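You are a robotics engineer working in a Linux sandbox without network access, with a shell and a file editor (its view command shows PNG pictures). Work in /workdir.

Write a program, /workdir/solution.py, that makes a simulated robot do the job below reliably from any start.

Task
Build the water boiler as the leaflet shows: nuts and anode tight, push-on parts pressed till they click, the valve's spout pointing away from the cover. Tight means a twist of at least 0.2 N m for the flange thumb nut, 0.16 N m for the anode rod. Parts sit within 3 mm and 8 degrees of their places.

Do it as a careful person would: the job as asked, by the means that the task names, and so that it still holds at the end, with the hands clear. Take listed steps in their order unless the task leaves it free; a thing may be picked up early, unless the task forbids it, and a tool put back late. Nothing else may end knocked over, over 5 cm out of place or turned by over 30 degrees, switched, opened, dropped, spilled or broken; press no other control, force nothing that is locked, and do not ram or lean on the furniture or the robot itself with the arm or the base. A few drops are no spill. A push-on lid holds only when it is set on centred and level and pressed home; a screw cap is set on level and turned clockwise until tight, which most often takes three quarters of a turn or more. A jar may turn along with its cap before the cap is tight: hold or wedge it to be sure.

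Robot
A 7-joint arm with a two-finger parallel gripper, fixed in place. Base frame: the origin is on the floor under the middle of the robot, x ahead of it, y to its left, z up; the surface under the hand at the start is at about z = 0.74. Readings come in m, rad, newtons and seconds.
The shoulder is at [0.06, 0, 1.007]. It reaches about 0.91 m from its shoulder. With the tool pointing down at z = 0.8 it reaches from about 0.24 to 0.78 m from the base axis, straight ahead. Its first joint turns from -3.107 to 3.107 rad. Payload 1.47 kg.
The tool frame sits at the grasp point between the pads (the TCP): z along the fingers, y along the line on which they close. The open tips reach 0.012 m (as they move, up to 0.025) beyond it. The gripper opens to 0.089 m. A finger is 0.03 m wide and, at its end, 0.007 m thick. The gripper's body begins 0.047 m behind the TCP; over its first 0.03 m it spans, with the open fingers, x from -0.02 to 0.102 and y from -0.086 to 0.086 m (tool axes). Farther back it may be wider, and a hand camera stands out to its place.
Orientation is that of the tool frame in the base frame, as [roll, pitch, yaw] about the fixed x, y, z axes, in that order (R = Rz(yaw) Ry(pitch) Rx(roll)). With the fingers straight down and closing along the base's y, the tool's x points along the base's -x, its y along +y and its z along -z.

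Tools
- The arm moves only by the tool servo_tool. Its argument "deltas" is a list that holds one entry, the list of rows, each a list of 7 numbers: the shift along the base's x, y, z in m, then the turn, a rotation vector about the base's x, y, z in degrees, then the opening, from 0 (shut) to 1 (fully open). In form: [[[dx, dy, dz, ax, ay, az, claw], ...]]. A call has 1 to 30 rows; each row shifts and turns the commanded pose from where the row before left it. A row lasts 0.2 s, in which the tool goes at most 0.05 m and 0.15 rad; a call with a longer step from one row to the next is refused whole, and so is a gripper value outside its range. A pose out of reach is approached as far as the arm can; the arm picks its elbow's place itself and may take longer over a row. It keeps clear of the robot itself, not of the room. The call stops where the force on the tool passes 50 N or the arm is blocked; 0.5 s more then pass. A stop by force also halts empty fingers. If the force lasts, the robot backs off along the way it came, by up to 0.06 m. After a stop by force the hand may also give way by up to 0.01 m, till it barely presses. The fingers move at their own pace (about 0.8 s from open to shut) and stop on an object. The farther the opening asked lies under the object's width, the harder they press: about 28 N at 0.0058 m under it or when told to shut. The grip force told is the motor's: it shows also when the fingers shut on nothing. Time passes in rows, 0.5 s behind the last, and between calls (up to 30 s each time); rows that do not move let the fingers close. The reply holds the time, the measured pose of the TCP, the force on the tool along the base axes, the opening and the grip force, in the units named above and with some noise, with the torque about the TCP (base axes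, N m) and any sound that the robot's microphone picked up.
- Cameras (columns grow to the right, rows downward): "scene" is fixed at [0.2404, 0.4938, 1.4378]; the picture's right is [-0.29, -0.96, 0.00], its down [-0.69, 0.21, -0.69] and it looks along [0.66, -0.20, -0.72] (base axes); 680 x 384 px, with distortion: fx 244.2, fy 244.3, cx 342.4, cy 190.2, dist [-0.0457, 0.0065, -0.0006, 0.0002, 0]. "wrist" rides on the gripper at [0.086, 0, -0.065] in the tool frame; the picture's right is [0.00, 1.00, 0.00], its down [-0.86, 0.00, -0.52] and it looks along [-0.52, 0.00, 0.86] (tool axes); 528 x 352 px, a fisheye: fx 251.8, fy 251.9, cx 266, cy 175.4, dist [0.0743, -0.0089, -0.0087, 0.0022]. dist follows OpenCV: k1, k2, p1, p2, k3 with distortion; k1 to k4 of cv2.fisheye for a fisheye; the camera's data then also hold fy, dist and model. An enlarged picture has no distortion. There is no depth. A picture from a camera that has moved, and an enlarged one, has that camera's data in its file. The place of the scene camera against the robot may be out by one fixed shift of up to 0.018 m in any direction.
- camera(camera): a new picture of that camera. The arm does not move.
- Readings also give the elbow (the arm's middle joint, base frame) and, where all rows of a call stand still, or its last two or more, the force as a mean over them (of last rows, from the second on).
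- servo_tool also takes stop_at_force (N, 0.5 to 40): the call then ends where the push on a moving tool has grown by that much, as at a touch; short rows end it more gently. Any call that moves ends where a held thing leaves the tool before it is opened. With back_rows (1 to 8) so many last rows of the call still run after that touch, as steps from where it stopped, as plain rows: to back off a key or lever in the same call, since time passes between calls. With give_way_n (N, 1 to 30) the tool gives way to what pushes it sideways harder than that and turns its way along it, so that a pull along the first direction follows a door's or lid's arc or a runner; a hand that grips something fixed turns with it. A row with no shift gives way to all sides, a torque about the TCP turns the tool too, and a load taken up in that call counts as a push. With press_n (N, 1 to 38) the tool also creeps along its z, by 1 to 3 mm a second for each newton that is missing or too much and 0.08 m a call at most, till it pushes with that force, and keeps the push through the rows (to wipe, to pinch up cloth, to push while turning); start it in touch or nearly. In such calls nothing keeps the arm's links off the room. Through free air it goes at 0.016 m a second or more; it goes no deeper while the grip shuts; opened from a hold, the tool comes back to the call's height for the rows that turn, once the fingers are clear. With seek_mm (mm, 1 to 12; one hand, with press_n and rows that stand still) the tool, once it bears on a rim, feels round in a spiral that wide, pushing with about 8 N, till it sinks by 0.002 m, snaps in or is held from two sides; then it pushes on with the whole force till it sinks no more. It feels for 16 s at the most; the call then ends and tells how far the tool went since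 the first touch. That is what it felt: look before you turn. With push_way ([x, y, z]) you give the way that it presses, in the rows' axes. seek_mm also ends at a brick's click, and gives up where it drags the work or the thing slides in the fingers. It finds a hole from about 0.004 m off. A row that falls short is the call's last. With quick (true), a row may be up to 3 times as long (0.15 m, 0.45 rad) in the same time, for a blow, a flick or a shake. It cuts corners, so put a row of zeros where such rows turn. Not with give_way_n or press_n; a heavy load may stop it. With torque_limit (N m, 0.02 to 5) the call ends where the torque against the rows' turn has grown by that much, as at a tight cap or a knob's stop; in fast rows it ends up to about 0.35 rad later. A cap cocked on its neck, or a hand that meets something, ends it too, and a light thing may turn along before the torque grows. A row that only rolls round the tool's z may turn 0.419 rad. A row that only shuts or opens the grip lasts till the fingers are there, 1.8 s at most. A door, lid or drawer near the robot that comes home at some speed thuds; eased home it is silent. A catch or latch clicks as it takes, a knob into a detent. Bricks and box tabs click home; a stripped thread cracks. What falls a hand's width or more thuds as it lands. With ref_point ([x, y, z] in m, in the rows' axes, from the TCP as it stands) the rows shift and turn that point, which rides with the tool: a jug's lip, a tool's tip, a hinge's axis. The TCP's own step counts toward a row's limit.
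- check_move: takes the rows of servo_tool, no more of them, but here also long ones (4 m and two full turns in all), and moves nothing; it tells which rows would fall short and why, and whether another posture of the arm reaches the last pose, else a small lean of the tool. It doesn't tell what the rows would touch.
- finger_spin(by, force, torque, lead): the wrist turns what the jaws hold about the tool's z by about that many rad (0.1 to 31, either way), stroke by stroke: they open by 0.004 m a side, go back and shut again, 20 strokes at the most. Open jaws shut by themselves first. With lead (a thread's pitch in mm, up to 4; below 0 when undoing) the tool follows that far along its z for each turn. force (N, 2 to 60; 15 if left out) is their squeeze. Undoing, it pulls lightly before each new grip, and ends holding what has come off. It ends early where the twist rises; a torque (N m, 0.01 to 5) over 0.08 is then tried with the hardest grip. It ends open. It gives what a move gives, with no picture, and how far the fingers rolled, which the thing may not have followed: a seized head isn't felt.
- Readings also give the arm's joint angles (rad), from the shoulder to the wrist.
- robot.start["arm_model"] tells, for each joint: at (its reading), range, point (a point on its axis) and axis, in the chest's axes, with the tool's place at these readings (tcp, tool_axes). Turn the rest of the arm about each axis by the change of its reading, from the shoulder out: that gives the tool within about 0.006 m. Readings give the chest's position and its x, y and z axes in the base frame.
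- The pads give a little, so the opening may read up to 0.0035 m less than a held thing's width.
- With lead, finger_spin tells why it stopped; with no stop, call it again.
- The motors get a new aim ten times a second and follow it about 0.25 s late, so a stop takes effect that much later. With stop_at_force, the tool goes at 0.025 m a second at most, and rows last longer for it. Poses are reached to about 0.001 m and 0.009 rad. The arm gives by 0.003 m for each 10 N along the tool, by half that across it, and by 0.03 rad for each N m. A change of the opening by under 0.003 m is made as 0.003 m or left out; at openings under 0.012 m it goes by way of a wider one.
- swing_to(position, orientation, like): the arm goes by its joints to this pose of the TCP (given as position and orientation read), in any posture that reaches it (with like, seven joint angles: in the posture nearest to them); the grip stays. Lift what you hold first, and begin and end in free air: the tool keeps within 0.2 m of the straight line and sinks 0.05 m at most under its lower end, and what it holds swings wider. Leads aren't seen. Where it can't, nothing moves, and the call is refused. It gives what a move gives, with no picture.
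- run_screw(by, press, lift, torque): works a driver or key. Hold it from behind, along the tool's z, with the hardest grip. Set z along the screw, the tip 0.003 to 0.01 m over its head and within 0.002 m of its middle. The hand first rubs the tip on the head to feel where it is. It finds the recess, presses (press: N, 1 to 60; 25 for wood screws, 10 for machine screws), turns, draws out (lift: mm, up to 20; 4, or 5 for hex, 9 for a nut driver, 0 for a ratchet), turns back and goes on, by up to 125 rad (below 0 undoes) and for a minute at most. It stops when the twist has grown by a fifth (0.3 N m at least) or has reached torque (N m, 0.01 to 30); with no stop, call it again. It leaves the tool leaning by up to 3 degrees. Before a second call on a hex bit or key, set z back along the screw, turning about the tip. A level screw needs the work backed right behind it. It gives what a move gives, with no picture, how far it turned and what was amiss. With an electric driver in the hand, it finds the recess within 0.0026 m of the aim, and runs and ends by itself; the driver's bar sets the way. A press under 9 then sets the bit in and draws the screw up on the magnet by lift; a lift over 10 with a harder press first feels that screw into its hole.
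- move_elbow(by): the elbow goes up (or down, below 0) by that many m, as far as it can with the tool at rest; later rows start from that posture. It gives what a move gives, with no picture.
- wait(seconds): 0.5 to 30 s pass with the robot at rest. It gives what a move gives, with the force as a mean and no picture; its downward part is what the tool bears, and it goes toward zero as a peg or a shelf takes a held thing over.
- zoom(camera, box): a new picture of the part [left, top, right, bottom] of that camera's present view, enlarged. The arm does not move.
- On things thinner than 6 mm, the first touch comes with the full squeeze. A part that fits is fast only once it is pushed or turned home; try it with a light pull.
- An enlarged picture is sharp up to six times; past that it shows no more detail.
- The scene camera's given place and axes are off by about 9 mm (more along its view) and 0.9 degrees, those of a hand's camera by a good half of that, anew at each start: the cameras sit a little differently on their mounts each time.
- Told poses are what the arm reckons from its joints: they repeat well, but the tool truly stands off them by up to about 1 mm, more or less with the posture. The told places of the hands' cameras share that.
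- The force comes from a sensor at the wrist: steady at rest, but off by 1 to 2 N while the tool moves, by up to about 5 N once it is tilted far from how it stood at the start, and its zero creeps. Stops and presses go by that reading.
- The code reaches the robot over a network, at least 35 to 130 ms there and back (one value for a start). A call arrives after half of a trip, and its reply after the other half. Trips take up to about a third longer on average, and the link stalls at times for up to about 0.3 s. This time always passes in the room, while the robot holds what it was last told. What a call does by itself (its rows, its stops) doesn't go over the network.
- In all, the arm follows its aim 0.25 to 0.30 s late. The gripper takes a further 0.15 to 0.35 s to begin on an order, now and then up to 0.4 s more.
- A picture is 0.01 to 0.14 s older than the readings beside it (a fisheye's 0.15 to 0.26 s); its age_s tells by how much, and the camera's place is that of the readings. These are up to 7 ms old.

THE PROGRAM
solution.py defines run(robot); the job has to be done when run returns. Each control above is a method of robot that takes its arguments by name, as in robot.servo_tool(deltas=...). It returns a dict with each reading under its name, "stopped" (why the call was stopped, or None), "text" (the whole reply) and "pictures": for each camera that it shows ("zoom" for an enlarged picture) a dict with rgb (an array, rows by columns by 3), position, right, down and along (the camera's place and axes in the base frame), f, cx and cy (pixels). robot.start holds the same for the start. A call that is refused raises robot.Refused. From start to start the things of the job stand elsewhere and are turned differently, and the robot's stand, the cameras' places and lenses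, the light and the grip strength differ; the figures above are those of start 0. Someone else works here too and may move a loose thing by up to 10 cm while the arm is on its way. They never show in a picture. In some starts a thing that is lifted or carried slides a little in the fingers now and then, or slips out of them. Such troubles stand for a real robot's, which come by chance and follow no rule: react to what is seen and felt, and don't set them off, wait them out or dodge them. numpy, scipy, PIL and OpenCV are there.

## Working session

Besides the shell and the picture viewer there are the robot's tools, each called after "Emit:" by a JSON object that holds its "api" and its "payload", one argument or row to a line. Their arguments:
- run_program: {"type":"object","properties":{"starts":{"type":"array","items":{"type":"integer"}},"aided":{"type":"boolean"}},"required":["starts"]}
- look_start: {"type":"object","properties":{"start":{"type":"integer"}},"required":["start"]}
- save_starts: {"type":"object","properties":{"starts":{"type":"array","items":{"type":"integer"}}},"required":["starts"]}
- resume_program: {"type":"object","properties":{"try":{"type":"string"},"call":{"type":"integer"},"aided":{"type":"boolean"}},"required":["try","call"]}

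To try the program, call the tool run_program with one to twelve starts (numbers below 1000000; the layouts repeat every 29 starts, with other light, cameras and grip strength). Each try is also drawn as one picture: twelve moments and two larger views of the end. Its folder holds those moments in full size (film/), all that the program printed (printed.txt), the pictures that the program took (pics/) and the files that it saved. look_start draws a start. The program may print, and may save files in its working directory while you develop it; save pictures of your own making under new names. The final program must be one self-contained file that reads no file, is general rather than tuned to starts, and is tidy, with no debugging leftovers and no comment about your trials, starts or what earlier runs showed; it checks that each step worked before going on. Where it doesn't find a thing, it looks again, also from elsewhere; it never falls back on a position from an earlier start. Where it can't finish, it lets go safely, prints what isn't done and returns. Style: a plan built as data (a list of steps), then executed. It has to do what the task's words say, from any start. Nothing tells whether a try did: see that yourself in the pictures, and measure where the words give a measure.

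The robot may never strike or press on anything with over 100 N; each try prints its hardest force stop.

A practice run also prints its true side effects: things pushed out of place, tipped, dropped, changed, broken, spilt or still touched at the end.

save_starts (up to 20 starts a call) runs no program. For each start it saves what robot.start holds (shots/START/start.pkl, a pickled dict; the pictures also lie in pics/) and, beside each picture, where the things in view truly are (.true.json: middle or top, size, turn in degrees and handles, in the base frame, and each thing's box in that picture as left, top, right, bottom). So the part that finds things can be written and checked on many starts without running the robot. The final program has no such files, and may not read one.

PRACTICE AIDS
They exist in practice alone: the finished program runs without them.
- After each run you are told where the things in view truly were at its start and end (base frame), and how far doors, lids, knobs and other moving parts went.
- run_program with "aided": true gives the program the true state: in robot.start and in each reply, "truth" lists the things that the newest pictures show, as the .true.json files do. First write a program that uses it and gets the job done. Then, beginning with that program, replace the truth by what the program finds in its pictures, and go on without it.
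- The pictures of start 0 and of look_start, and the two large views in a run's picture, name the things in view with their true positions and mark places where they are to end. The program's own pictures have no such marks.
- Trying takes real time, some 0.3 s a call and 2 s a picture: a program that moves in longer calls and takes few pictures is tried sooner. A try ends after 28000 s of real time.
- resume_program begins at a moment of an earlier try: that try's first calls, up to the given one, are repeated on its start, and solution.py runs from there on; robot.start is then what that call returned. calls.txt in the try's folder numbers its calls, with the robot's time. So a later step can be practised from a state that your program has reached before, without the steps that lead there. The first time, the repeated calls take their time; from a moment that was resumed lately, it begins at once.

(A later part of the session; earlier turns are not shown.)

```bash
cd /workdir && cat src/40_arm.py src/60_find.py
```

```text
# ---------------------------------------------------------------- the arm

FULL_OPENING = 0.0887


def hand_down(yaw, lean=0.0):
    """The tool pointing down with its camera toward yaw; lean swings the fingers to the camera's side."""
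    return turn(z=yaw) @ turn(x=np.pi) @ turn(y=lean)


class Kinematics:
    """The arm's joints, kept with the elbow up in the upright plane through the wrist."""

    def __init__(self, start):
        model, chest = start["arm_model"], np.array(start["chest position"])
        self.reading, self.limits = np.array(model["at"]), np.array(model["range"])
        self.points, self.axes = np.array(model["point"]) + chest, unit(model["axis"])
        self.tool = pose_of(np.array(model["tcp"]) + chest, Rotation.from_matrix(np.array(model["tool_axes"]).T).as_matrix())
        self.shoulder = self.points[0]

    def forward(self, joints):
        """The tool's pose, and a point and the axis of each joint."""
        turns = Rotation.from_rotvec(self.axes * (joints - self.reading)[:, None]).as_matrix()
        rotation, offset, points, axes = np.eye(3), np.zeros(3), np.empty((7, 3)), np.empty((7, 3))
        for k in range(7):
            points[k], axes[k] = rotation @ self.points[k] + offset, rotation @ self.axes[k]
            rotation = rotation @ turns[k]
            offset = points[k] - rotation @ self.points[k]
        return pose_of(offset, rotation) @ self.tool, points, axes

    def solve(self, pose, near=None, spare_roll=0.1):
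        """Joint angles that reach the pose with some room to their limits, or None."""
        behind = apply(pose, [0, 0, -0.247]) - self.shoulder
        if not 0.13 < norm(behind) < 0.73:
            return None
        if near is None:
            joints = np.array([heading(behind), 0.1, 0, 1.5, 0, 1.3, 0])
            joints[6] = heading(self.forward(joints)[0][:3, :3].T @ pose[:3, 0])
        else:
            joints = np.array(near, float) * [1, 1, 0, 1, 1, 1, 1]
        for _ in range(25):
            reached, points, axes = self.forward(joints)
            miss = np.r_[pose[:3, 3] - reached[:3, 3], 0.3 * turn_between(reached, pose)]
            if norm(miss) < 1e-4:
                break
            jacobian = np.vstack([np.cross(axes, reached[:3, 3] - points).T, 0.3 * axes.T]) * [1, 1, 0, 1, 1, 1, 1]
            step = jacobian.T @ np.linalg.solve(jacobian @ jacobian.T + 1e-4 * np.eye(6), miss)
            joints += step * min(1, 0.5 / np.abs(step).max())
        else:
            return None
        if near is None:
            joints[6] = wrap(joints[6])
        room = np.minimum(joints - self.limits[:, 0], self.limits[:, 1] - joints)
        sound = room.min() > 0.05 and room[6] > spare_roll and joints[3] > 0.58 and joints[5] > 0.2 and abs(joints[4]) < 2
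        return joints if sound else None


class Arm:
    """The robot's controls, with a record of where the tool is and where it is aimed."""

    def __init__(self, robot):
        self.robot, self.kinematics = robot, Kinematics(robot.start)
        self.lens = robot.start["pictures"]["wrist"]
        self.heard = ""
        self.note(robot.start)
        self.aim, self.doubt = self.pose, 1.0
        self.opening = min(self.width, FULL_OPENING)
        self.told_mount = self.mount = inverse(self.pose) @ camera_pose(self.lens)

    def note(self, reply):
        self.reply, self.stopped = reply, reply["stopped"]
        self.pose = pose_of(reply["position"], Rotation.from_euler("xyz", reply["orientation"]).as_matrix())
        self.joints, self.width = np.array(reply["joint angles"]), reply["gripper_width"]
        self.force, self.torque = np.array(reply["force"]), np.array(reply["wrist_torque"])
        self.heard += reply["text"]

    def call(self, control, **arguments):
        self.note(getattr(self.robot, control)(**arguments))

    def lose_aim(self):
        """After a touch the robot has set its own aim; take the reading till free moves tell better."""
        self.aim, self.doubt = self.pose, 4.0

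    def rows(self, rows, **options):
        claw = float(np.clip(self.opening / FULL_OPENING, 0, 1))
        self.call("servo_tool", deltas=[[[*map(float, row), claw] for row in rows]], **options)

    def line(self, goal, step=0.025, rest=1, free=True, **options):
        """Moves the tool straight to the goal; returns False if it was stopped on the way."""
        way, rotation = goal[:3, 3] - self.aim[:3, 3], turn_between(self.aim, goal)
        count = int(max(1, np.ceil(norm(way) / step), np.ceil(norm(rotation) / 0.12)))
        rows = [np.r_[way, rotation / DEG] / count] * count + [np.zeros(6)] * rest
        for first in range(0, len(rows), 30):
            self.rows(rows[first:first + 30], **options)
            if self.stopped:
                self.lose_aim()
                return False
        self.aim = goal
        if free and self.doubt:
            share = self.doubt / (self.doubt + 1)
            self.aim = pose_of(goal[:3, 3] + share * (self.pose[:3, 3] - goal[:3, 3]),
                               (turn(*share * turn_between(goal, self.pose)) @ goal)[:3, :3])
            self.doubt = share
        return True

    def swing(self, goal, joints):
        """Goes by the joints to the goal; returns False if that was refused or stopped."""
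        angles = Rotation.from_matrix(goal[:3, :3]).as_euler("xyz")
        try:
            self.call("swing_to", position=goal[:3, 3].tolist(), orientation=angles.tolist(), like=joints.tolist())
        except self.robot.Refused:
            return False
        self.aim, self.doubt = goal, 0.0
        if self.stopped or norm(self.pose[:3, 3] - goal[:3, 3]) > 3 * MM:
            self.lose_aim()
        return not self.stopped

    def fingers(self, opening):
        self.opening = float(np.clip(opening, 0, FULL_OPENING))
        self.rows([np.zeros(6)])

    def look(self, points):
        """An enlarged picture of the wrist camera that holds these points."""
        local = apply(inverse(self.pose @ self.mount), points)
        local[:, 2] = np.maximum(local[:, 2], 0.01)
        lens = self.lens
        matrix = np.array([[lens["f"], 0, lens["cx"]], [0, lens["fy"], lens["cy"]], [0, 0, 1]])
        pixels = cv2.fisheye.projectPoints(local[None], np.zeros(3), np.zeros(3), matrix, np.array(lens["dist"], float))[0][0]
        size = np.array(lens["rgb"].shape[1::-1])
        half = np.minimum(np.maximum(np.ptp(pixels, axis=0) / 2, 45), size / 2)
        centre = np.clip((pixels.min(0) + pixels.max(0)) / 2, half, size - half)
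        return self.enlarge([*(centre - half), *(centre + half)])

    def enlarge(self, box):
        reply = self.robot.zoom(camera="wrist", box=[float(side) for side in box])
        return Picture(reply["pictures"]["zoom"], self.told_mount, self.mount, self.width)


def ball(centre, radius):
    """Points that stand for a ball."""
    ways = unit([w for w in itertools.product((-1, 0, 1), repeat=3) if any(w)])
    return centre + radius * ways


# ---------------------------------------------------------------- finding things

class TopView:
    """The table as seen from straight above, put together from several pictures."""

    CELL, CORNER, SIZE = 2 * MM, np.array([-0.6, -1.1]), np.array([950, 1150])

    def __init__(self, pictures):
        self.pictures = pictures
        self.unexplained = [np.full(p.likeness["table"].shape, 255, np.uint8) for p in pictures]
        for picture, mask in zip(pictures, self.unexplained):
            self.blank(picture, mask, hand_shape(picture.width), picture.tool)

    @staticmethod
    def blank(picture, mask, shape, pose):
        for skin in shape.skins:
            points = apply(pose, skin)
            points = points[(points - picture.eye) @ picture.camera[:3, 2] > 0.02]
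            if len(points):
                cv2.fillConvexPoly(mask, cv2.convexHull(np.int32(np.rint(picture.project(points) / 2))), 0)

    def explain(self, shape, pose):
        """Leaves the pixels of a known thing out of all later searches."""
        for picture, mask in zip(self.pictures, self.unexplained):
            self.blank(picture, mask, shape, pose)

    def place(self, cells):
        return self.CORNER + self.CELL * np.asarray(cells)

    def layer(self, colour, z):
        """How like a colour the level plane at height z looks, by cells along x and y."""
        sums = np.zeros((*self.SIZE, 2), np.float32)
        for picture, mask in zip(self.pictures, self.unexplained):
            rows, columns = picture.rgb.shape[:2]
            corners = picture.on_plane([(0, 0), (columns, 0), (0, rows), (columns, rows)], z)[:, :2]
            cells = np.clip((corners - self.CORNER) / self.CELL, 0, self.SIZE).astype(int)
            low, size = cells.min(0), np.ptp(cells, axis=0)
            if size.min() > 0:
                plane = np.column_stack([(0, self.CELL, 0), (self.CELL, 0, 0), np.r_[self.place(low), z] - picture.eye])
                lens = np.array([[picture.f, 0, picture.centre[0]], [0, picture.f, picture.centre[1]], [0, 0, 2]])
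                sums[low[0]:low[0] + size[0], low[1]:low[1] + size[1]] += cv2.warpPerspective(
                    np.dstack([picture.likeness[colour] & mask, mask]), lens @ picture.camera[:3, :3].T @ plane,
                    (int(size[1]), int(size[0])), flags=cv2.INTER_LINEAR | cv2.WARP_INVERSE_MAP)
        return sums[..., 0] / np.maximum(sums[..., 1], 255)

    def guesses(self, kind, rest, floor, off_table, count):
        """The likeliest poses of a thing that lies in some way at height floor, each with its score."""
        patches, spun, anchor, yaws = pattern(kind, rest)
        layers = [self.layer(colour, floor + z) for colour, z, _, _ in patches]
        size = SHAPES[kind].reach / self.CELL
        stride = max(1, int(size / 20))
        likely = cv2.filter2D(layers[0], -1, spun) * (off_table < 0.7 * size)
        cells = np.argwhere(likely[::stride, ::stride] > 0.05) * stride
        cells = cells[np.argsort(-likely[tuple(cells.T)])[:4000]]
        scores = np.zeros((len(cells), len(yaws)))
        for k, yaw in enumerate(yaws):
            for layer, (_, _, probes, weights) in zip(layers, patches):
                steps = np.rint(probes @ turn(z=yaw)[:2, :2].T / self.CELL).astype(int) @ [self.SIZE[1], 1]
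                scores[:, k] += layer.take((cells @ [self.SIZE[1], 1])[:, None] + steps, mode="clip") @ weights
        if kind == "leaflet":
            scores *= np.abs(wrap(yaws - heading(self.place(cells).T)[:, None])) < 40 * DEG
        found = []
        while len(found) < count and scores.size and scores.max() > 0.12:
            best, k = np.unravel_index(scores.argmax(), scores.shape)
            found.append((scores[best, k], standing_at(*self.place(cells[best]), floor, yaws[k]) @ anchor))
            near = norm(cells - cells[best]) < max(0.6 * size, 8)
            scores[np.ix_(near, np.abs(wrap(yaws - yaws[k])) < 2)] = 0
        return found


@functools.lru_cache(maxsize=None)
def pattern(kind, rest):
    """A lying thing from above: its patches, the largest of them spun round, its pose at them, and its turns.

    A patch is (colour, height, probes, weights). Probes with a weight below zero lie just outside
    the patch, where its colour should end.
    """
    shape, pose = SHAPES[kind], resting(kind, rest)
    axis = np.linspace(-1, 1, 121) * (1.15 * shape.reach + 10 * MM)
    flat = np.stack(np.meshgrid(axis, axis, indexing="ij"), -1).reshape(-1, 2)
    rays = unit(np.c_[flat, np.full(len(flat), -20.0)])
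    far, which = shape.cast(pose, 20 * UP, rays)
    heights = np.where(which < 0, 0, 20 + np.minimum(far, 30) * rays[:, 2])
    colours = np.array([s.colour for s in shape.solids] + [""])[which]
    bands = np.rint((heights - np.median(heights[which >= 0])) / 0.03)
    masks = sorted(((colours == c) & (bands == b) for c, b in sorted(set(zip(colours, bands))) if c), key=np.sum, reverse=True)
    masks = [mask for mask in masks if mask.sum() * (axis[1] - axis[0]) ** 2 > 30 * MM ** 2]
    centre, chance, patches = flat[masks[0]].mean(0), np.random.default_rng(0), []
    for mask in masks:
        colour, weight = colours[mask][0], mask.sum() ** 0.5 / sum(m.sum() ** 0.5 for m in masks)
        gap = ndimage.distance_transform_edt(~mask.reshape(121, 121)).ravel() * (axis[1] - axis[0])
        round_it = (gap > 2 * MM) & (gap < 6 * MM + 0.1 * shape.reach) & (colours != colour)
        probes = np.vstack([chance.choice(flat[m], 60) for m in (mask, round_it) if m.any()]) - centre
        patches.append((colour, heights[mask].mean(), probes, np.repeat([weight, -0.8 * weight], 60)[:len(probes)] / 60))
    turned = rest[0] % 180 or kind == "valve" or any(isinstance(s, Block) for s in shape.solids)
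    yaws = np.linspace(0, 2 * np.pi, int(np.clip(shape.reach / MM, 20, 72)) if turned else 1, endpoint=False)
    radii = np.rint(norm(patches[0][2]) / TopView.CELL).astype(int)
    rings = np.rint(np.hypot(*np.mgrid[-radii.max():radii.max() + 1, -radii.max():radii.max() + 1])).astype(int)
    spun = (np.bincount(radii, patches[0][3], rings.max() + 1) / np.maximum(np.bincount(rings.ravel()), 1))[rings]
    return patches, spun, shift(*-centre) @ pose, yaws


def table_tint(pictures):
    """The yellowness and redness of the commonest warm colour in the pictures."""
    tones = np.concatenate([p.tones[::4, ::4, 1:].reshape(-1, 2) for p in pictures])
    counts, bins, _ = np.histogram2d(*tones.T, 100, [[-0.2, 0.8]] * 2, weights=np.clip(tones.sum(1), 0, 1) ** 3)
    peak = np.unravel_index(ndimage.gaussian_filter(counts, 1.5).argmax(), counts.shape)
    return np.float32([0, *(bins[list(peak)] + 0.005)])


def table_outline(view):
    """The corners of the table top, and for each cell how many cells it lies off the table."""
    bare = np.uint8(cv2.blur(view.layer("table", TABLE_Z), (5, 5)) > 0.6)
    bare = cv2.morphologyEx(bare, cv2.MORPH_OPEN, np.ones((15, 15), np.uint8))
    _, labels, stats, _ = cv2.connectedComponentsWithStats(cv2.dilate(bare, np.ones((31, 31), np.uint8)))
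    if len(stats) < 2:
        raise Trouble("the table was not seen")
    cells = np.argwhere((labels == 1 + stats[1:, cv2.CC_STAT_AREA].argmax()) & (bare > 0))
    corners = cv2.boxPoints(cv2.minAreaRect(np.int32(cells)))
    beyond = cv2.fillConvexPoly(np.ones_like(bare), np.int32(corners[:, ::-1]), 0)
    return view.place(corners), cv2.distanceTransform(beyond, cv2.DIST_L2, 3)


def lying_frame(pose):
    """Level axes, with x along the heading of the pose's axis."""
    return turn(z=heading(pose[:3, 2]))


def measure(pictures, kind, pose, others, slack):
    """Fits a thing at rest, which may be slack mm from the pose; returns its pose and how sure that is."""
    shape = SHAPES[kind]
    skin = apply(pose, shape.skin[::len(shape.skin) // 60 + 1])
    others = [(s, p) for s, p in others if norm(apply(p, s.middle) - skin.mean(0)) < s.reach + shape.reach + 0.12]
    shown = sorted(((p.sees(skin, others).mean(), k) for k, p in enumerate(pictures)), reverse=True)
    pictures = [pictures[k] for share, k in shown[:3] if share > max(0.3, 0.6 * shown[0][0])]
    if not pictures:
        return pose, None
    lies, swing = abs(pose[2, 2]) < 0.95, min(slack * MM / shape.reach / DEG, 12)
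    roll = 12 if lies and kind == "valve" else 0
    pose, share = fit_shape(pictures, shape, pose, (slack, slack, 3 if kind == "element" else 0.7, roll, 3 * lies, swing),
                            lying_frame(pose), others)
    return pose, share * np.sqrt(min(1, colour_match(pictures, shape, pose, others) / 0.6))
```

```bash
cd /workdir && cat dev.py ex/det.py ex/show.py ex/col.py ex/devrun.py ex/s1.py mk.sh m.sh
```

```text
import os
os.environ['OPENBLAS_NUM_THREADS']='1'; os.environ['OMP_NUM_THREADS']='1'
import sys,glob,json,pickle,os,time
_src=''.join(open(f).read() for f in sorted(glob.glob('/workdir/src/*.py')))
open('/workdir/_all.py','w').write(_src)
sys.path.insert(0,'/workdir')
from _all import *
from mont import mont
np.set_printoptions(precision=4,suppress=True,linewidth=170)
def raw(f):
    d=json.load(open(f.replace('.png','.json'))); d['rgb']=cv2.imread(f)[...,::-1].copy(); return d
def zooms(run): return sorted(glob.glob(f'/workdir/runs/{run}*/pics/*_zoom.png'),key=lambda f:int(os.path.basename(f).split('_')[0]))
TOLD=None
def told_of(run):
    d=json.load(open(glob.glob(f'/workdir/runs/{run}*/pics/000_wrist.json')[0])); return d
NOM=pose_of((.0871,.0001,-.0648),Rotation.from_matrix(np.array([[0,1,0],[-.856,0,-.517],[-.517,0,.856]]).T).as_matrix())
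def load(f,mount=NOM,w=.0887): return Picture(raw(f),NOM,mount,w)
def draw(p,items,scale=1,others=()):
    im=cv2.resize(p.rgb[...,::-1].astype('u1'),None,fx=scale,fy=scale,interpolation=cv2.INTER_CUBIC)
    for sh,po in items:
        o=Outline(p,sh,po,1,others,count=3000)
        for u,b in zip(o.pixels,o.border): cv2.circle(im,tuple(int(v) for v in ((u+.5)*scale-.5)*16),8,(0,255,0) if b else (255,0,255),-1,cv2.LINE_AA,4)
    return im
def fit_dims(make,dims,fixed,obs,poses,posefree,mount,fitmount,spreads=(5,4,3,2,1.5,1.2,1,1),sig=1.5,told=NOM):
    """obs: list of (picture, pose index); posefree: 6 plays in mm/deg (base axes)"""
    names=[k for k in dims if k not in fixed]; dims=dict(dims); d0=dict(dims); poses=list(poses); nd=len(names); n=nd+6*len(poses)+6
    play=np.r_[[sig]*nd,np.tile(np.array(posefree)*np.repeat([MM,DEG],3),len(poses)),np.repeat([10*MM,1*DEG],3)*fitmount]
    for spread in spreads:
        sh=make(**dims); alt=[make(**{**dims,k:dims[k]+1e-4}) for k in names]; H=np.eye(n); g=np.zeros(n); g[:nd]=[(d0[k]-dims[k])/sig for k in names]; ss=[]
        for p,i in obs:
            p.remount(mount); o=Outline(p,sh,poses[i],int(2*spread+2),count=1500)
            if len(o.points)<5: continue
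            gap=max(3*p.pixel_size(apply(poses[i],sh.middle)),sh.reach/60); E=sh.edges(poses[i],p.eye,gap); J=np.zeros((len(o.points),n))
            for j,a in enumerate(alt):
                E2=a.edges(poses[i],p.eye,gap)
                if E2.shape==E.shape: J[:,j]=((E2[o.index,:3]-E[o.index,:3])*o.slope).sum(1)/1e-4
            J[:,nd+6*i:nd+6*i+6]=o.motion(pose_of(poses[i][:3,3])); J[:,-6:]=-o.motion(p.camera); J*=play
            off,st=o.nearest(spread); w=o.weight*st/(1+(off/spread)**2)**2; H+=J.T@(J*w[:,None]); g+=J.T@(off*w); ss.append(np.sqrt((w*off**2).sum()/w.sum()))
        s=np.linalg.solve(H,g)*play
        for j,k in enumerate(names): dims[k]+=s[j]
        for i in range(len(poses)): poses[i]=moved(poses[i],pose_of(poses[i][:3,3]),s[nd+6*i:nd+6*i+6])
        mount=mount@shift(*s[-6:-3])@turn(*s[-3:])
    for p,i in obs: p.remount(mount)
    print({k:round(float(v),2) for k,v in dims.items()},'rms',np.round(ss,2))
    return dims,poses,mount
def survey_data(s):
    D=pickle.load(open(f'/workdir/data/{s}.pkl','rb'))
    for k in('tiles','cal'):
        for d in D[k]: d['rgb']=cv2.imdecode(d['rgb'],1)
    return D

def lying(foot,axis,x=None):
    z=unit(axis); x=unit(np.cross(UP,z)) if x is None else unit(x-z*(z@x)); return pose_of(foot,np.c_[x,np.cross(z,x),z])
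NAMES={'boiler tank':'tank','flange gasket':'gasket','heating element':'element','insulating bush':'bush','flange thumb nut':'nut','anode cap':'anode cap','terminal cover':'cover','thermostat knob':'knob','red pipe collar':'red collar','blue pipe collar':'blue collar','pipe end cap':'pipe cap','rod thermostat':'thermostat','anode rod':'anode','safety valve':'valve'}
def colour_samples(P,things,out,n=60):
    rng=np.random.default_rng(0)
    for p in P:
        vis=[(k,po) for k,po in things if p.holds(p.project(apply(po,SHAPES[k].skin))).any()]
        for k,po in vis:
            u=p.project(apply(po,SHAPES[k].skin)); lo,hi=np.clip(u.min(0)-14,3,524),np.clip(u.max(0)+14,3,524); px=rng.uniform(lo,hi,(400,2)); labs=[]
            for d in((0,0),(1.7,0),(-1.7,0),(0,1.7),(0,-1.7)):
                rays=p.rays(px+d); far=np.full(len(px),9.); lab=np.full(len(px),'table',object)
                for k2,p2 in vis+[('hand',p.tool)]:
                    sh=SHAPES.get(k2) or hand_shape(p.width); t,wi=sh.cast(p2,p.eye,rays); m=t<far; far[m]=t[m]; lab[m]=np.array([k2+'/'+x.colour for x in sh.solids],object)[wi[m]]
                labs.append(lab)
            ok=np.all([l==labs[0] for l in labs],0); v=sample(p.tones,px[None])[0]
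            for l in set(labs[0][ok]):
                if l.startswith(k+'/') or (l=='table' and k not in('element','stand','leaflet','anode')): out.setdefault(l,[]).append(v[ok&(labs[0]==l)][:n])
def fit_tone(v):
    w=np.ones(len(v))
    for _ in range(15):
        m=np.average(v,0,w); d=v-m; C=(d*w[:,None]).T@d/len(v); m2=(d@np.linalg.inv(C)*d).sum(1); w=(6+3)/(6+m2)
    L=np.linalg.cholesky(C+np.diag([.1,.015,.012])**2)
    return tuple(round(float(x),2) for x in np.r_[m,L[np.tril_indices(3)]])
def tiles(s):
    M,T=pickle.load(open('/workdir/data/cal.pkl','rb'))[s]; D=survey_data(s); P=[Picture(d,D['told'],M,.0887) for d in D['tiles']]; t=table_tint(P)
    for p in P: p.tint=t
    return D,P,T
def rgbmosaic(P,z=.74,cell=.002):
    X,Y=np.meshgrid(np.arange(1.2,-.3,-cell),np.arange(1.1,-.8,-cell),indexing='ij'); G=np.stack([X,Y,0*X+z],-1); im=np.zeros((*X.shape,3),'u1'); best=np.full(X.shape,1e9)
    for p in P:
        u=p.project(G); d=norm(u-[264,240]); m=p.holds(u)&(d<best); im[m]=sample(p.rgb,u)[m][:,::-1]; best[m]=d[m]
    return im,lambda q:np.int32(np.stack([(1.1-q[...,1])/cell,(1.2-q[...,0])/cell],-1))
ALL=[0,7,10,21,1,4,8,13,18,19,22,23,24,25,27,28]
exec(open('/workdir/dev.py').read())
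STOCK={'tank':1,'leaflet':1,'cover':1,'element':1,'rack':1,'stand':1,'thermostat':1,'gasket':1,'blue collar':1,'red collar':1,'anode cap':1,'anode':1,'valve':1,'knob':1,'pipe cap':1,'lamp':1,'bush':4,'nut':4}
def one(s):
    D,P,T=tiles(s); t0=time.time(); V=TopView(P); c,reg=table_outline(V); known=[]; txt=''
    for kind,n in STOCK.items():
        G=[g+(r,) for r in RESTS[kind] for g in V.guesses(kind,r,.74,reg,n+2)]; oth=[(SHAPES[k],p) for k,p in known]; G.sort(key=lambda g:-g[0])
        F=sorted([(*measure(P,kind,g[1],oth,3+SHAPES[kind].reach/MM/20)[::-1],g[0],g[2]) for g in G[:n+4]],key=lambda f:-(f[0] or 0)); got=[]; rest=[]
        for f in F:
            if any(norm(apply(f[1],SHAPES[kind].middle)-apply(g[1],SHAPES[kind].middle))<.02 for g in got): continue
            (got if len(got)<n else rest).append(f)
        for f in got:
            if (f[0] or 0)>.4: known.append((kind,f[1])); V.explain(SHAPES[kind],f[1])
        tr=[np.array(t['centre'][:2]) for t in D['truth'].values() if NAMES.get(t['name'])==kind]
        err=max([min([norm(apply(f[1],SHAPES[kind].middle)[:2]-t) for f in got]+[1]) for t in tr]+[0])/MM
        txt+=' %2d/%2d%s'%(99*(got[-1][0] or 0) if len(got)==n else 0,99*(rest[0][0] or 0) if rest else 0,'!' if err>3 else ' ')
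    print('%2d'%s,txt,round(time.time()-t0),flush=True); return s,known
if __name__=='__main__':
    cv2.setNumThreads(1); print('  ',''.join(' %-6s'%k.replace(' ','')[:6] for k in STOCK))
    import multiprocessing as mp
    pickle.dump(dict(mp.get_context('fork').Pool(2).map(one,[int(a) for a in sys.argv[1:]] or ALL,1)),open('data/found.pkl','wb'))
exec(open('/workdir/dev.py').read())
F=pickle.load(open('data/found.pkl','rb')); ims=[]
for s in map(int,sys.argv[1:]):
    D,P,T=tiles(s); im,px=rgbmosaic(P,cell=.0022)
    for k,po in F[s]:
        sk=apply(po,SHAPES[k].skin); h=cv2.convexHull(px(sk+.006*unit(sk-sk.mean(0)))); cv2.polylines(im,[h],True,(0,255,0)); cv2.putText(im,k[:5],tuple(map(int,h[:,0].max(0))),0,.35,(255,0,0))
    for t in D['truth'].values():
        k=NAMES.get(t['name'])
        if k and min([norm(apply(po,SHAPES[k].middle)[:2]-t['centre'][:2]) for kk,po in F[s] if kk==k]+[1])>.003: cv2.circle(im,tuple(map(int,px(np.array(t['centre'])))),16,(0,0,255))
    ims.append(im[90:530,90:790])
mont(ims,'v/a.png',2)
exec(open('/workdir/dev.py').read())
F=pickle.load(open('data/found.pkl','rb')); out={}
for s,th in F.items():
    D,P,T=tiles(s)
    for p in P:
        X=np.c_[np.random.uniform(-.3,.1,60),np.random.uniform(.3,.6,60),np.zeros(60)] if s in(0,7,10,8,18,19,22,23,24,27) else np.c_[np.random.uniform(.3,.6,60),np.random.uniform(-1,-.5,60),np.zeros(60)]
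        if (p.eye[0]<.2 and X[0,1]>0) or (p.eye[1]<-.3 and X[0,1]<0): u=p.project(X[p.sees(X)]); out.setdefault('x/floor',[]).append(sample(p.tones,u[None])[0] if len(u) else np.zeros((0,3)))
    colour_samples(P,th,out)
out={k:np.concatenate(v) for k,v in out.items()}; pickle.dump(out,open('data/col.pkl','wb'))
by={}
for k,v in out.items():
    if k in('element/hole','tank/hole','leaflet/white'): continue
    by.setdefault(k.split('/')[-1],[]).append(v[np.random.permutation(len(v))[:2500]])
txt='''# ---------------------------------------------------------------- colours

# Mean brightness, yellowness and redness (see Picture.tones), then the lower triangle of their spread.
COLOURS = {
'''+''.join(f'    "{k}": {fit_tone(np.concatenate(v))},\n' for k,v in sorted(by.items())).replace('-0.0,','0.0,')+'}\n\n\n'
print(txt); open('src/25_colours.py','w').write(txt)


# ======== dev helpers
import pickle, time, os
_log=open('log.txt','w',buffering=1); _print=print
def print(*a,**k): _print(*a,**k,file=_log)
class Spy:
    "wraps the robot, counts calls, logs"
    def __init__(s, robot, n=0, start=None):
        s.r=robot; s.n=n; s.start=start or robot.start; s.Refused=robot.Refused; s.truth=robot.start.get('truth',[]); s.verbose=False
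    def __getattr__(s,name):
        def f(**k):
            try: r=getattr(s.r,name)(**k)
            except s.Refused as e:
                s.n+=1; print(f'  [{s.n}] {name} REFUSED {e}'); raise
            s.n+=1
            if 'truth' in r: s.truth=r['truth']
            known=('time','position','orientation','force','wrist_torque','gripper_width','finger_force','joint angles','elbow','joints allow','chest','mean force')
            extra=[l for l in r['text'].split('\n') if not l.startswith(known)]
            if name not in('zoom','camera','check_move') and (s.verbose or extra or r['stopped']):
                print(f'  [{s.n}] {name}',{a:b for a,b in k.items() if a not in('deltas','like','position','orientation')},'t',r['time'],'p',r['position'],'f',r['force'],'tq',r['wrist_torque'],'w',r['gripper_width'],r['finger_force'],'|',' / '.join(extra),'' if not r['stopped'] or any(r['stopped'] in l for l in extra) else r['stopped'])
            return r
        return f
np.set_printoptions(precision=4,suppress=True,linewidth=200)
def run(robot):
    R=Spy(robot); a=Arm(R); K=a.kinematics; D={'tiles':[],'cal':[],'truth':{}, 'told':a.told_mount}; t0=time.time()
    def snap(box,key):
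        r=R.zoom(camera='wrist',box=box); d=dict(r['pictures']['zoom']); d['rgb']=cv2.imencode('.png',np.asarray(d['rgb'],'u1'))[1]; D[key].append(d)
        for t in r.get('truth',[]): D['truth'][(t['name'],)+tuple(np.round(t['centre'],2))]=t
    def go(P):
        q=K.solve(P)
        if q is None: print('no ik',P[:3,3]); return False
        return a.swing(P,q)
    for t in robot.start['truth']: D['truth'][(t['name'],)+tuple(np.round(t['centre'],2))]=t
    S=np.array([.06,0,.74])
    for r,azs in((.38,(-50,-14,22,58,94)),(.6,(100,75,50,25,0,-25,-50)),(.76,(-40,-14,12,38,64,90))):
        for az in azs:
            re=min(r,.6); eye=S+re*level(az*DEG)+.42*UP
            P=shift(*eye)@hand_down(az*DEG,18.5*DEG+np.arctan2(r-re,.42))@shift(*-a.mount[:3,3])
            if go(P): a.rows([np.zeros(6)]); snap([146,0,386,240],'tiles')
    t=[t for t in D['truth'].values() if t['name']=='boiler tank'][0]; c=np.array([*t['centre'][:2],.85]); az=heading(c-S)
    for yaw,lean,d in((-140,0,.24),(-50,0,.22),(0,25,.27),(50,0,.22),(140,0,.24)):
        P=shift(*c)@hand_down(az+yaw*DEG,lean*DEG)@shift(*-apply(a.mount,[0,-.2*d,d]))
        if go(P): a.rows([np.zeros(6)]); snap([116,0,416,300],'cal')
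    pickle.dump(D,open('survey.pkl','wb'))
#!/bin/bash
cd /workdir; cat src/*.py ex/devrun.py "$@" > solution.py && python3 -m py_compile solution.py
#!/bin/bash
# m.sh run cols scale first last : montage of zoom pictures by order of taking -> v/a.png
rm -f v/a.png; F=$(ls runs/$1*/pics/*_zoom.png | sort -V | sed -n "$4,$5p"); python3 mont.py v/a.png $2 $3 $F
```

```bash
cd /workdir && cat ex/xlib.py ex/x3.py ex/x4.py ex/x5.py
```

```text
MOUNT0=None
def setup(robot):
    st=pickle.load(open('/workdir/shots/0/start.pkl','rb'))
    R=Spy(robot,0,st); a=Arm(R); a.mount=pickle.load(open('/workdir/mount0.pkl','rb'))
    a.told_mount=pose_of((.0871,.0001,-.0648),Rotation.from_matrix(np.array([[0,1,0],[-.856,0,-.517],[-.517,0,.856]]).T).as_matrix())
    a.note(robot.start); a.lose_aim(); a.opening=a.width
    return R,a
T0=standing_at(.505,.0508,.74,-1.5907)
def sw(a,pose):
    q=a.kinematics.solve(pose); assert q is not None,('ik',pose[:3,3]); assert a.swing(pose,q)
def up(a,z=1.03): a.line(shift(z=max(0,z-a.aim[2,3]))@a.aim)
def tr(R,name,near): 
    l=[t for t in R.truth if name in t['name']]
    if l: t=min(l,key=lambda t:norm(np.array(t['centre'])-near)); print('   truth',t['name'],t['centre'],t['size'],t['yaw'],t['tilt'],t['foot_top_z'])
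def pick(R,a,name,pose,yaw,r,ztip,lean=0,squeeze=.008,play=(3,3,1,0,0,0)):
    sh=SHAPES[name]; w=2*r*MM
    g=lambda P: shift(*apply(P,[0,0,ztip*MM]))@hand_down(yaw,lean)@shift(z=-tip_depth(w))
    pre=g(pose)@shift(z=-.06); a.fingers(w+.016); sw(a,shift(z=max(0,.97-pre[2,3]))@pre); a.line(pre)
    p=a.look(ball(apply(pose,sh.middle),sh.reach*1.1+.005)); pose,q=fit_shape([p],sh,pose,play); print(name,'seen',pose[:3,3],q)
    G=g(pose); a.line(G@shift(z=-.025),rest=0); a.line(G,stop_at_force=8); a.fingers(w-squeeze); print('   width',a.width,a.reply['finger_force'],a.force)
    grip=inverse(a.pose)@pose; a.line(shift(z=.01)@a.aim,.005); up(a); return grip
def inhand(R,a,name,grip,play=(2,1,2,1,3,0),extra=()):
    sh=SHAPES[name]; P=a.pose@grip; p=a.look(np.vstack([ball(apply(P,sh.middle),sh.reach*1.05+.003),*extra])); P,q=fit_shape([p],sh,p.tool@grip,play,p.tool); g=inverse(p.tool)@P
    print('   in hand d',(g[:3,3]-grip[:3,3])/MM,turn_between(grip,g)/DEG,round(q,2),'pic',R.n); return g,p
def over(R,a,name,grip,xy,z,yaw,others=(),lift=.025,fixed=None):
    "hover with the part's foot at z (mm, tank frame)+lift; returns tank, grip and the tool pose as a function of foot height"
    def tool(T,grip,z):
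        t=hand_down(yaw); ax=(t@grip)[:3,2]; t=turn(*swing_onto(ax,UP))@t
        if fixed is not None: t=turn(z=wrap(heading(T[:3,0])-heading((t@grip)[:3,0])+fixed/2)%fixed-fixed/2)@t
        return shift(*(apply(T,np.array([*xy,z])*MM)-(t@grip)[:3,3]))@t
    h=shift(z=lift)@tool(T0,grip,z); sw(a,shift(z=max(0,1.03-h[2,3]))@h); a.line(h)
    grip,p=inhand(R,a,name,grip,extra=[ball(apply(T0,np.array([*xy,110])*MM),.04)])
    T,q=fit_shape([p],SHAPES['tank'],T0,[1.5,1.5,1,.1,.1,.2],None,[(SHAPES[name],p.tool@grip),*others],np.array([*xy,110])*MM); print('   tank',(apply(T,np.array([*xy,110])*MM)-apply(T0,np.array([*xy,110])*MM))/MM,round(q,2))
    a.line(shift(z=.003)@tool(T,grip,z)); return T,grip,lambda z:tool(T,grip,z)
def foot(a,T,grip): return (inverse(T)@a.pose@grip)[:3,3]/MM
def feel(a,T,grip,tool,z,force=6):
    a.line(tool(z),.005,0,False,stop_at_force=force); print('   foot',foot(a,T,grip).round(1),'f',a.force)
def inspect(R,a,name,T,xy,z,others=(),play=(1.5,1.5,4,2,2,0)):
    sh=SHAPES[name]; P=T@at(*xy,z); p=a.look(ball(apply(P,sh.middle),sh.reach+.02)); P,q=fit_shape([p],sh,P,play,None,[(SHAPES['tank'],T),*others]); print('   after',name,(inverse(T)@P)[:3,3]/MM,P[:3,2],round(q,2),'pic',R.n); tr(R,name.split()[-1],P[:3,3]); return P
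def scene(R,point,h=40):
    s=R.start['pictures']['scene']; X=np.array([s['right'],s['down'],s['along']])@(point-s['position']); u=X[:2]/X[2]*s['f']+[s['cx'],s['cy']]; R.zoom(camera='scene',box=[float(v) for v in(u[0]-1.5*h,u[1]-h,u[0]+1.5*h,u[1]+h)])
def run(robot):
    R,a=setup(robot)
    g=pick(R,a,'gasket',standing_at(.679,-.133,.74,89*DEG),89*DEG,29,8,squeeze=.011)
    round_=SHAPES['gasket']; SHAPES['gasket']=Shape(tube("black",21.5,28.9,0,12,np.diag([1,.815,1,1])))
    T,g,tool=over(R,a,'gasket',g,FLANGE,106,89*DEG); feel(a,T,g,tool,99); a.fingers(.066); a.line(shift(z=.05)@a.aim); SHAPES['gasket']=round_; inspect(R,a,'gasket',T,FLANGE,100); up(a)
    print('calls',R.n)
    E=standing_at(.356,-.414,.746,-85*DEG); a.fingers(.0887)
    for yaw in(-120,-40,60):
        sw(a,shift(*apply(E,[0,0,.06]))@hand_down(yaw*DEG,-15*DEG)@shift(*-apply(a.mount,[0,-.03,.24]))); a.rows([np.zeros(6)]); a.look(ball(apply(E,[0,0,.05]),.09))
    g=pick(R,a,'element',E,5*DEG,17,78,play=(3,3,1,0,0,2)); up(a,1.06)
    g,p=inhand(R,a,'element',g,(2,1,2,1,2,3))
    T,g,tool=over(R,a,'element',g,FLANGE,150,-1*DEG,fixed=np.pi/2)
    scene(R,a.pose[:3,3]-[0,0,.07])
    a.line(tool(80)); print('foot',foot(a,T,g)); g,p=inhand(R,a,'element',g,(1,1,1,1,1,1)); a.enlarge([88,0,440,352]); R.camera(camera='wrist'); tr(R,'element',E[:3,3]); print('yaw',heading((a.pose@g)[:3,0])/DEG,heading(T[:3,0])/DEG)
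    print('calls',R.n)
    feel(a,T,g,tool,35,10); a.fingers(.05); a.line(shift(z=.05)@a.aim); R.camera(camera='wrist'); E=inspect(R,a,'element',T,FLANGE,41); up(a)
    print('calls',R.n)
def run(robot):
    R,a=setup(robot); o=[(SHAPES['element'],T0@at(*FLANGE,43))]
    g=pick(R,a,'bush',standing_at(.309,.188),40*DEG,9,3)
    T,g,tool=over(R,a,'bush',g,STUDS[0],145,-46*DEG,o); feel(a,T,g,tool,110); a.fingers(.028); a.line(shift(z=.05)@a.aim); inspect(R,a,'bush',T,STUDS[0],116,o); up(a)
    g=pick(R,a,'nut',standing_at(.354,-.178),-30*DEG,13.3,4)
    T,g,tool=over(R,a,'nut',g,STUDS[0],145,-46*DEG,o); feel(a,T,g,tool,125); R.verbose=True; print('calls',R.n)
    for k in range(6):
        a.call('finger_spin',by=6.3,lead=1.25,torque=.3); print('   foot',foot(a,T,g),a.joints); a.lose_aim(); a.opening=a.width
        if 'twist' in a.reply['text'] : break
    R.camera(camera='wrist'); inspect(R,a,'nut',T,STUDS[0],foot(a,T,g)[2],o)
    print('calls',R.n)
def spin(R,a,T,g,name,**k):
    a.call('finger_spin',**k); print('   foot',foot(a,T,g),a.joints); a.lose_aim(); a.opening=a.width; st=a.stopped; R.camera(camera='wrist'); tr(R,name,a.pose[:3,3]); return st
def run(robot):
    R,a=setup(robot); o=[(SHAPES['element'],T0@at(*FLANGE,43))]; R.verbose=True
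    a.line(shift(z=-.003)@a.aim)
    for k in range(3):
        if spin(R,a,T0,shift(z=.029),'nut',by=6.3,lead=2,torque=.3): break
    up(a); R.verbose=False
    g=pick(R,a,'bush',standing_at(.342,.352),40*DEG,9,3)
    T,g,tool=over(R,a,'bush',g,STUDS[1],145,134*DEG,o); feel(a,T,g,tool,110,3); R.verbose=True; a.rows([np.zeros(6)]*10,press_n=8,give_way_n=2) ; print('   foot',foot(a,T,g)); a.lose_aim(); R.verbose=False; a.fingers(.028); a.line(shift(z=.05)@a.aim); inspect(R,a,'bush',T,STUDS[1],116,o); up(a)
    g=pick(R,a,'nut',standing_at(.298,-.116),-30*DEG,13.3,4)
    T,g,tool=over(R,a,'nut',g,STUDS[1],145,44*DEG,o);  R.verbose=True; a.rows([np.zeros(6)]*10,press_n=8,seek_mm=3); print('   foot',foot(a,T,g)); print('calls',R.n); R.camera(camera='wrist'); tr(R,'nut',a.pose[:3,3])
    for by in (2,6.3,6.3,31,10):
        if spin(R,a,T,g,'nut',by=by,lead=2,torque=.3): break
    print('calls',R.n)
```

View /workdir/start0/pics/000_scene.png

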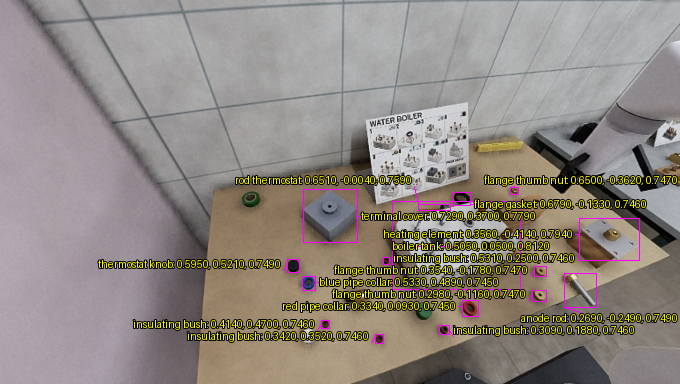

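```bash
cd /workdir && rm -f v/a.png && python3 - <<'E'
exec(open('/workdir/dev.py').read())
F=pickle.load(open('data/found.pkl','rb')); print(list(F))
E
python3 ex/show.py 0 22 28 21 && echo ok
```

```text
[0, 7, 10, 21, 1, 4, 8, 13, 18, 19, 22, 23, 24, 25, 27, 28]
ok
```

View /workdir/v/a.png

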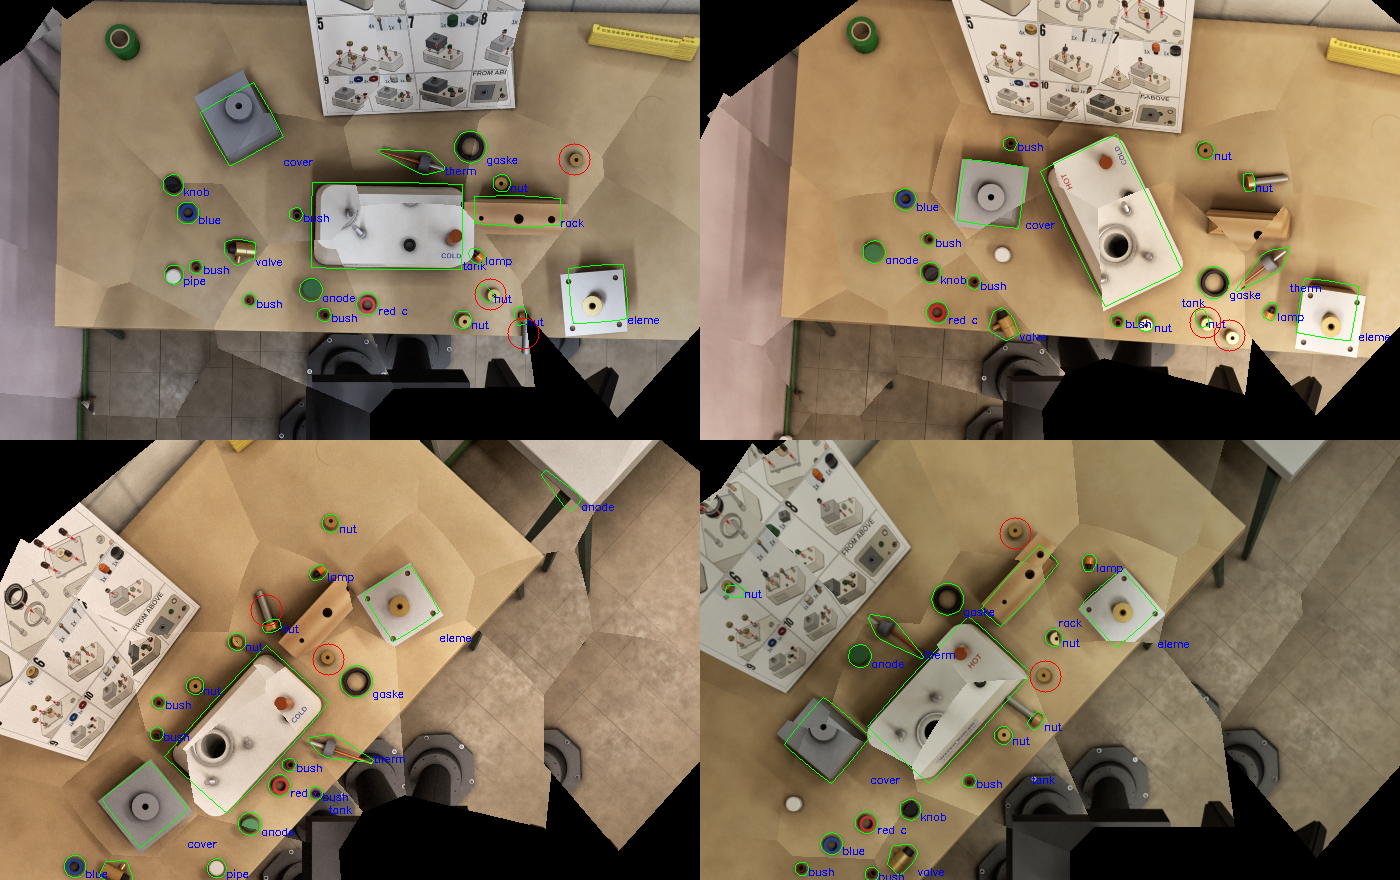

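```bash
cd /workdir && rm -f v/a.png && cat > ex/crops.py <<'E'
exec(open('/workdir/dev.py').read())
name=sys.argv[1]; cols=sys.argv[2].split(','); half=int(sys.argv[3]); per=int(sys.argv[4]); ims=[]
for s in ALL:
    D,P,T=tiles(s); n=0
    for t in D['truth'].values():
        if NAMES.get(t['name'])!=name: continue
        c=np.array(t['centre']); ps=sorted([p for p in P if p.holds(p.project(c),half+2) and p.sees(c[None],[(SHAPES['tank'],T)])[0]],key=lambda p:norm(p.eye-c))
        if not ps or n>=per: continue
        n+=1; p=ps[0]; u=np.int32(p.project(c))//2*2; sl=np.s_[u[1]-half:u[1]+half,u[0]-half:u[0]+half]
        row=[p.rgb[sl][...,::-1]]+[cv2.cvtColor(cv2.resize(p.likeness[k],None,fx=2,fy=2,interpolation=0)[sl],cv2.COLOR_GRAY2BGR) for k in cols]
        ims.append(cv2.resize(np.hstack(row),None,fx=40/half,fy=40/half))
mont(ims,'v/a.png',int(1300/ims[0].shape[1]))
E
python3 ex/crops.py nut brass,hole 20 3 && echo ok
```

```text
ok
```

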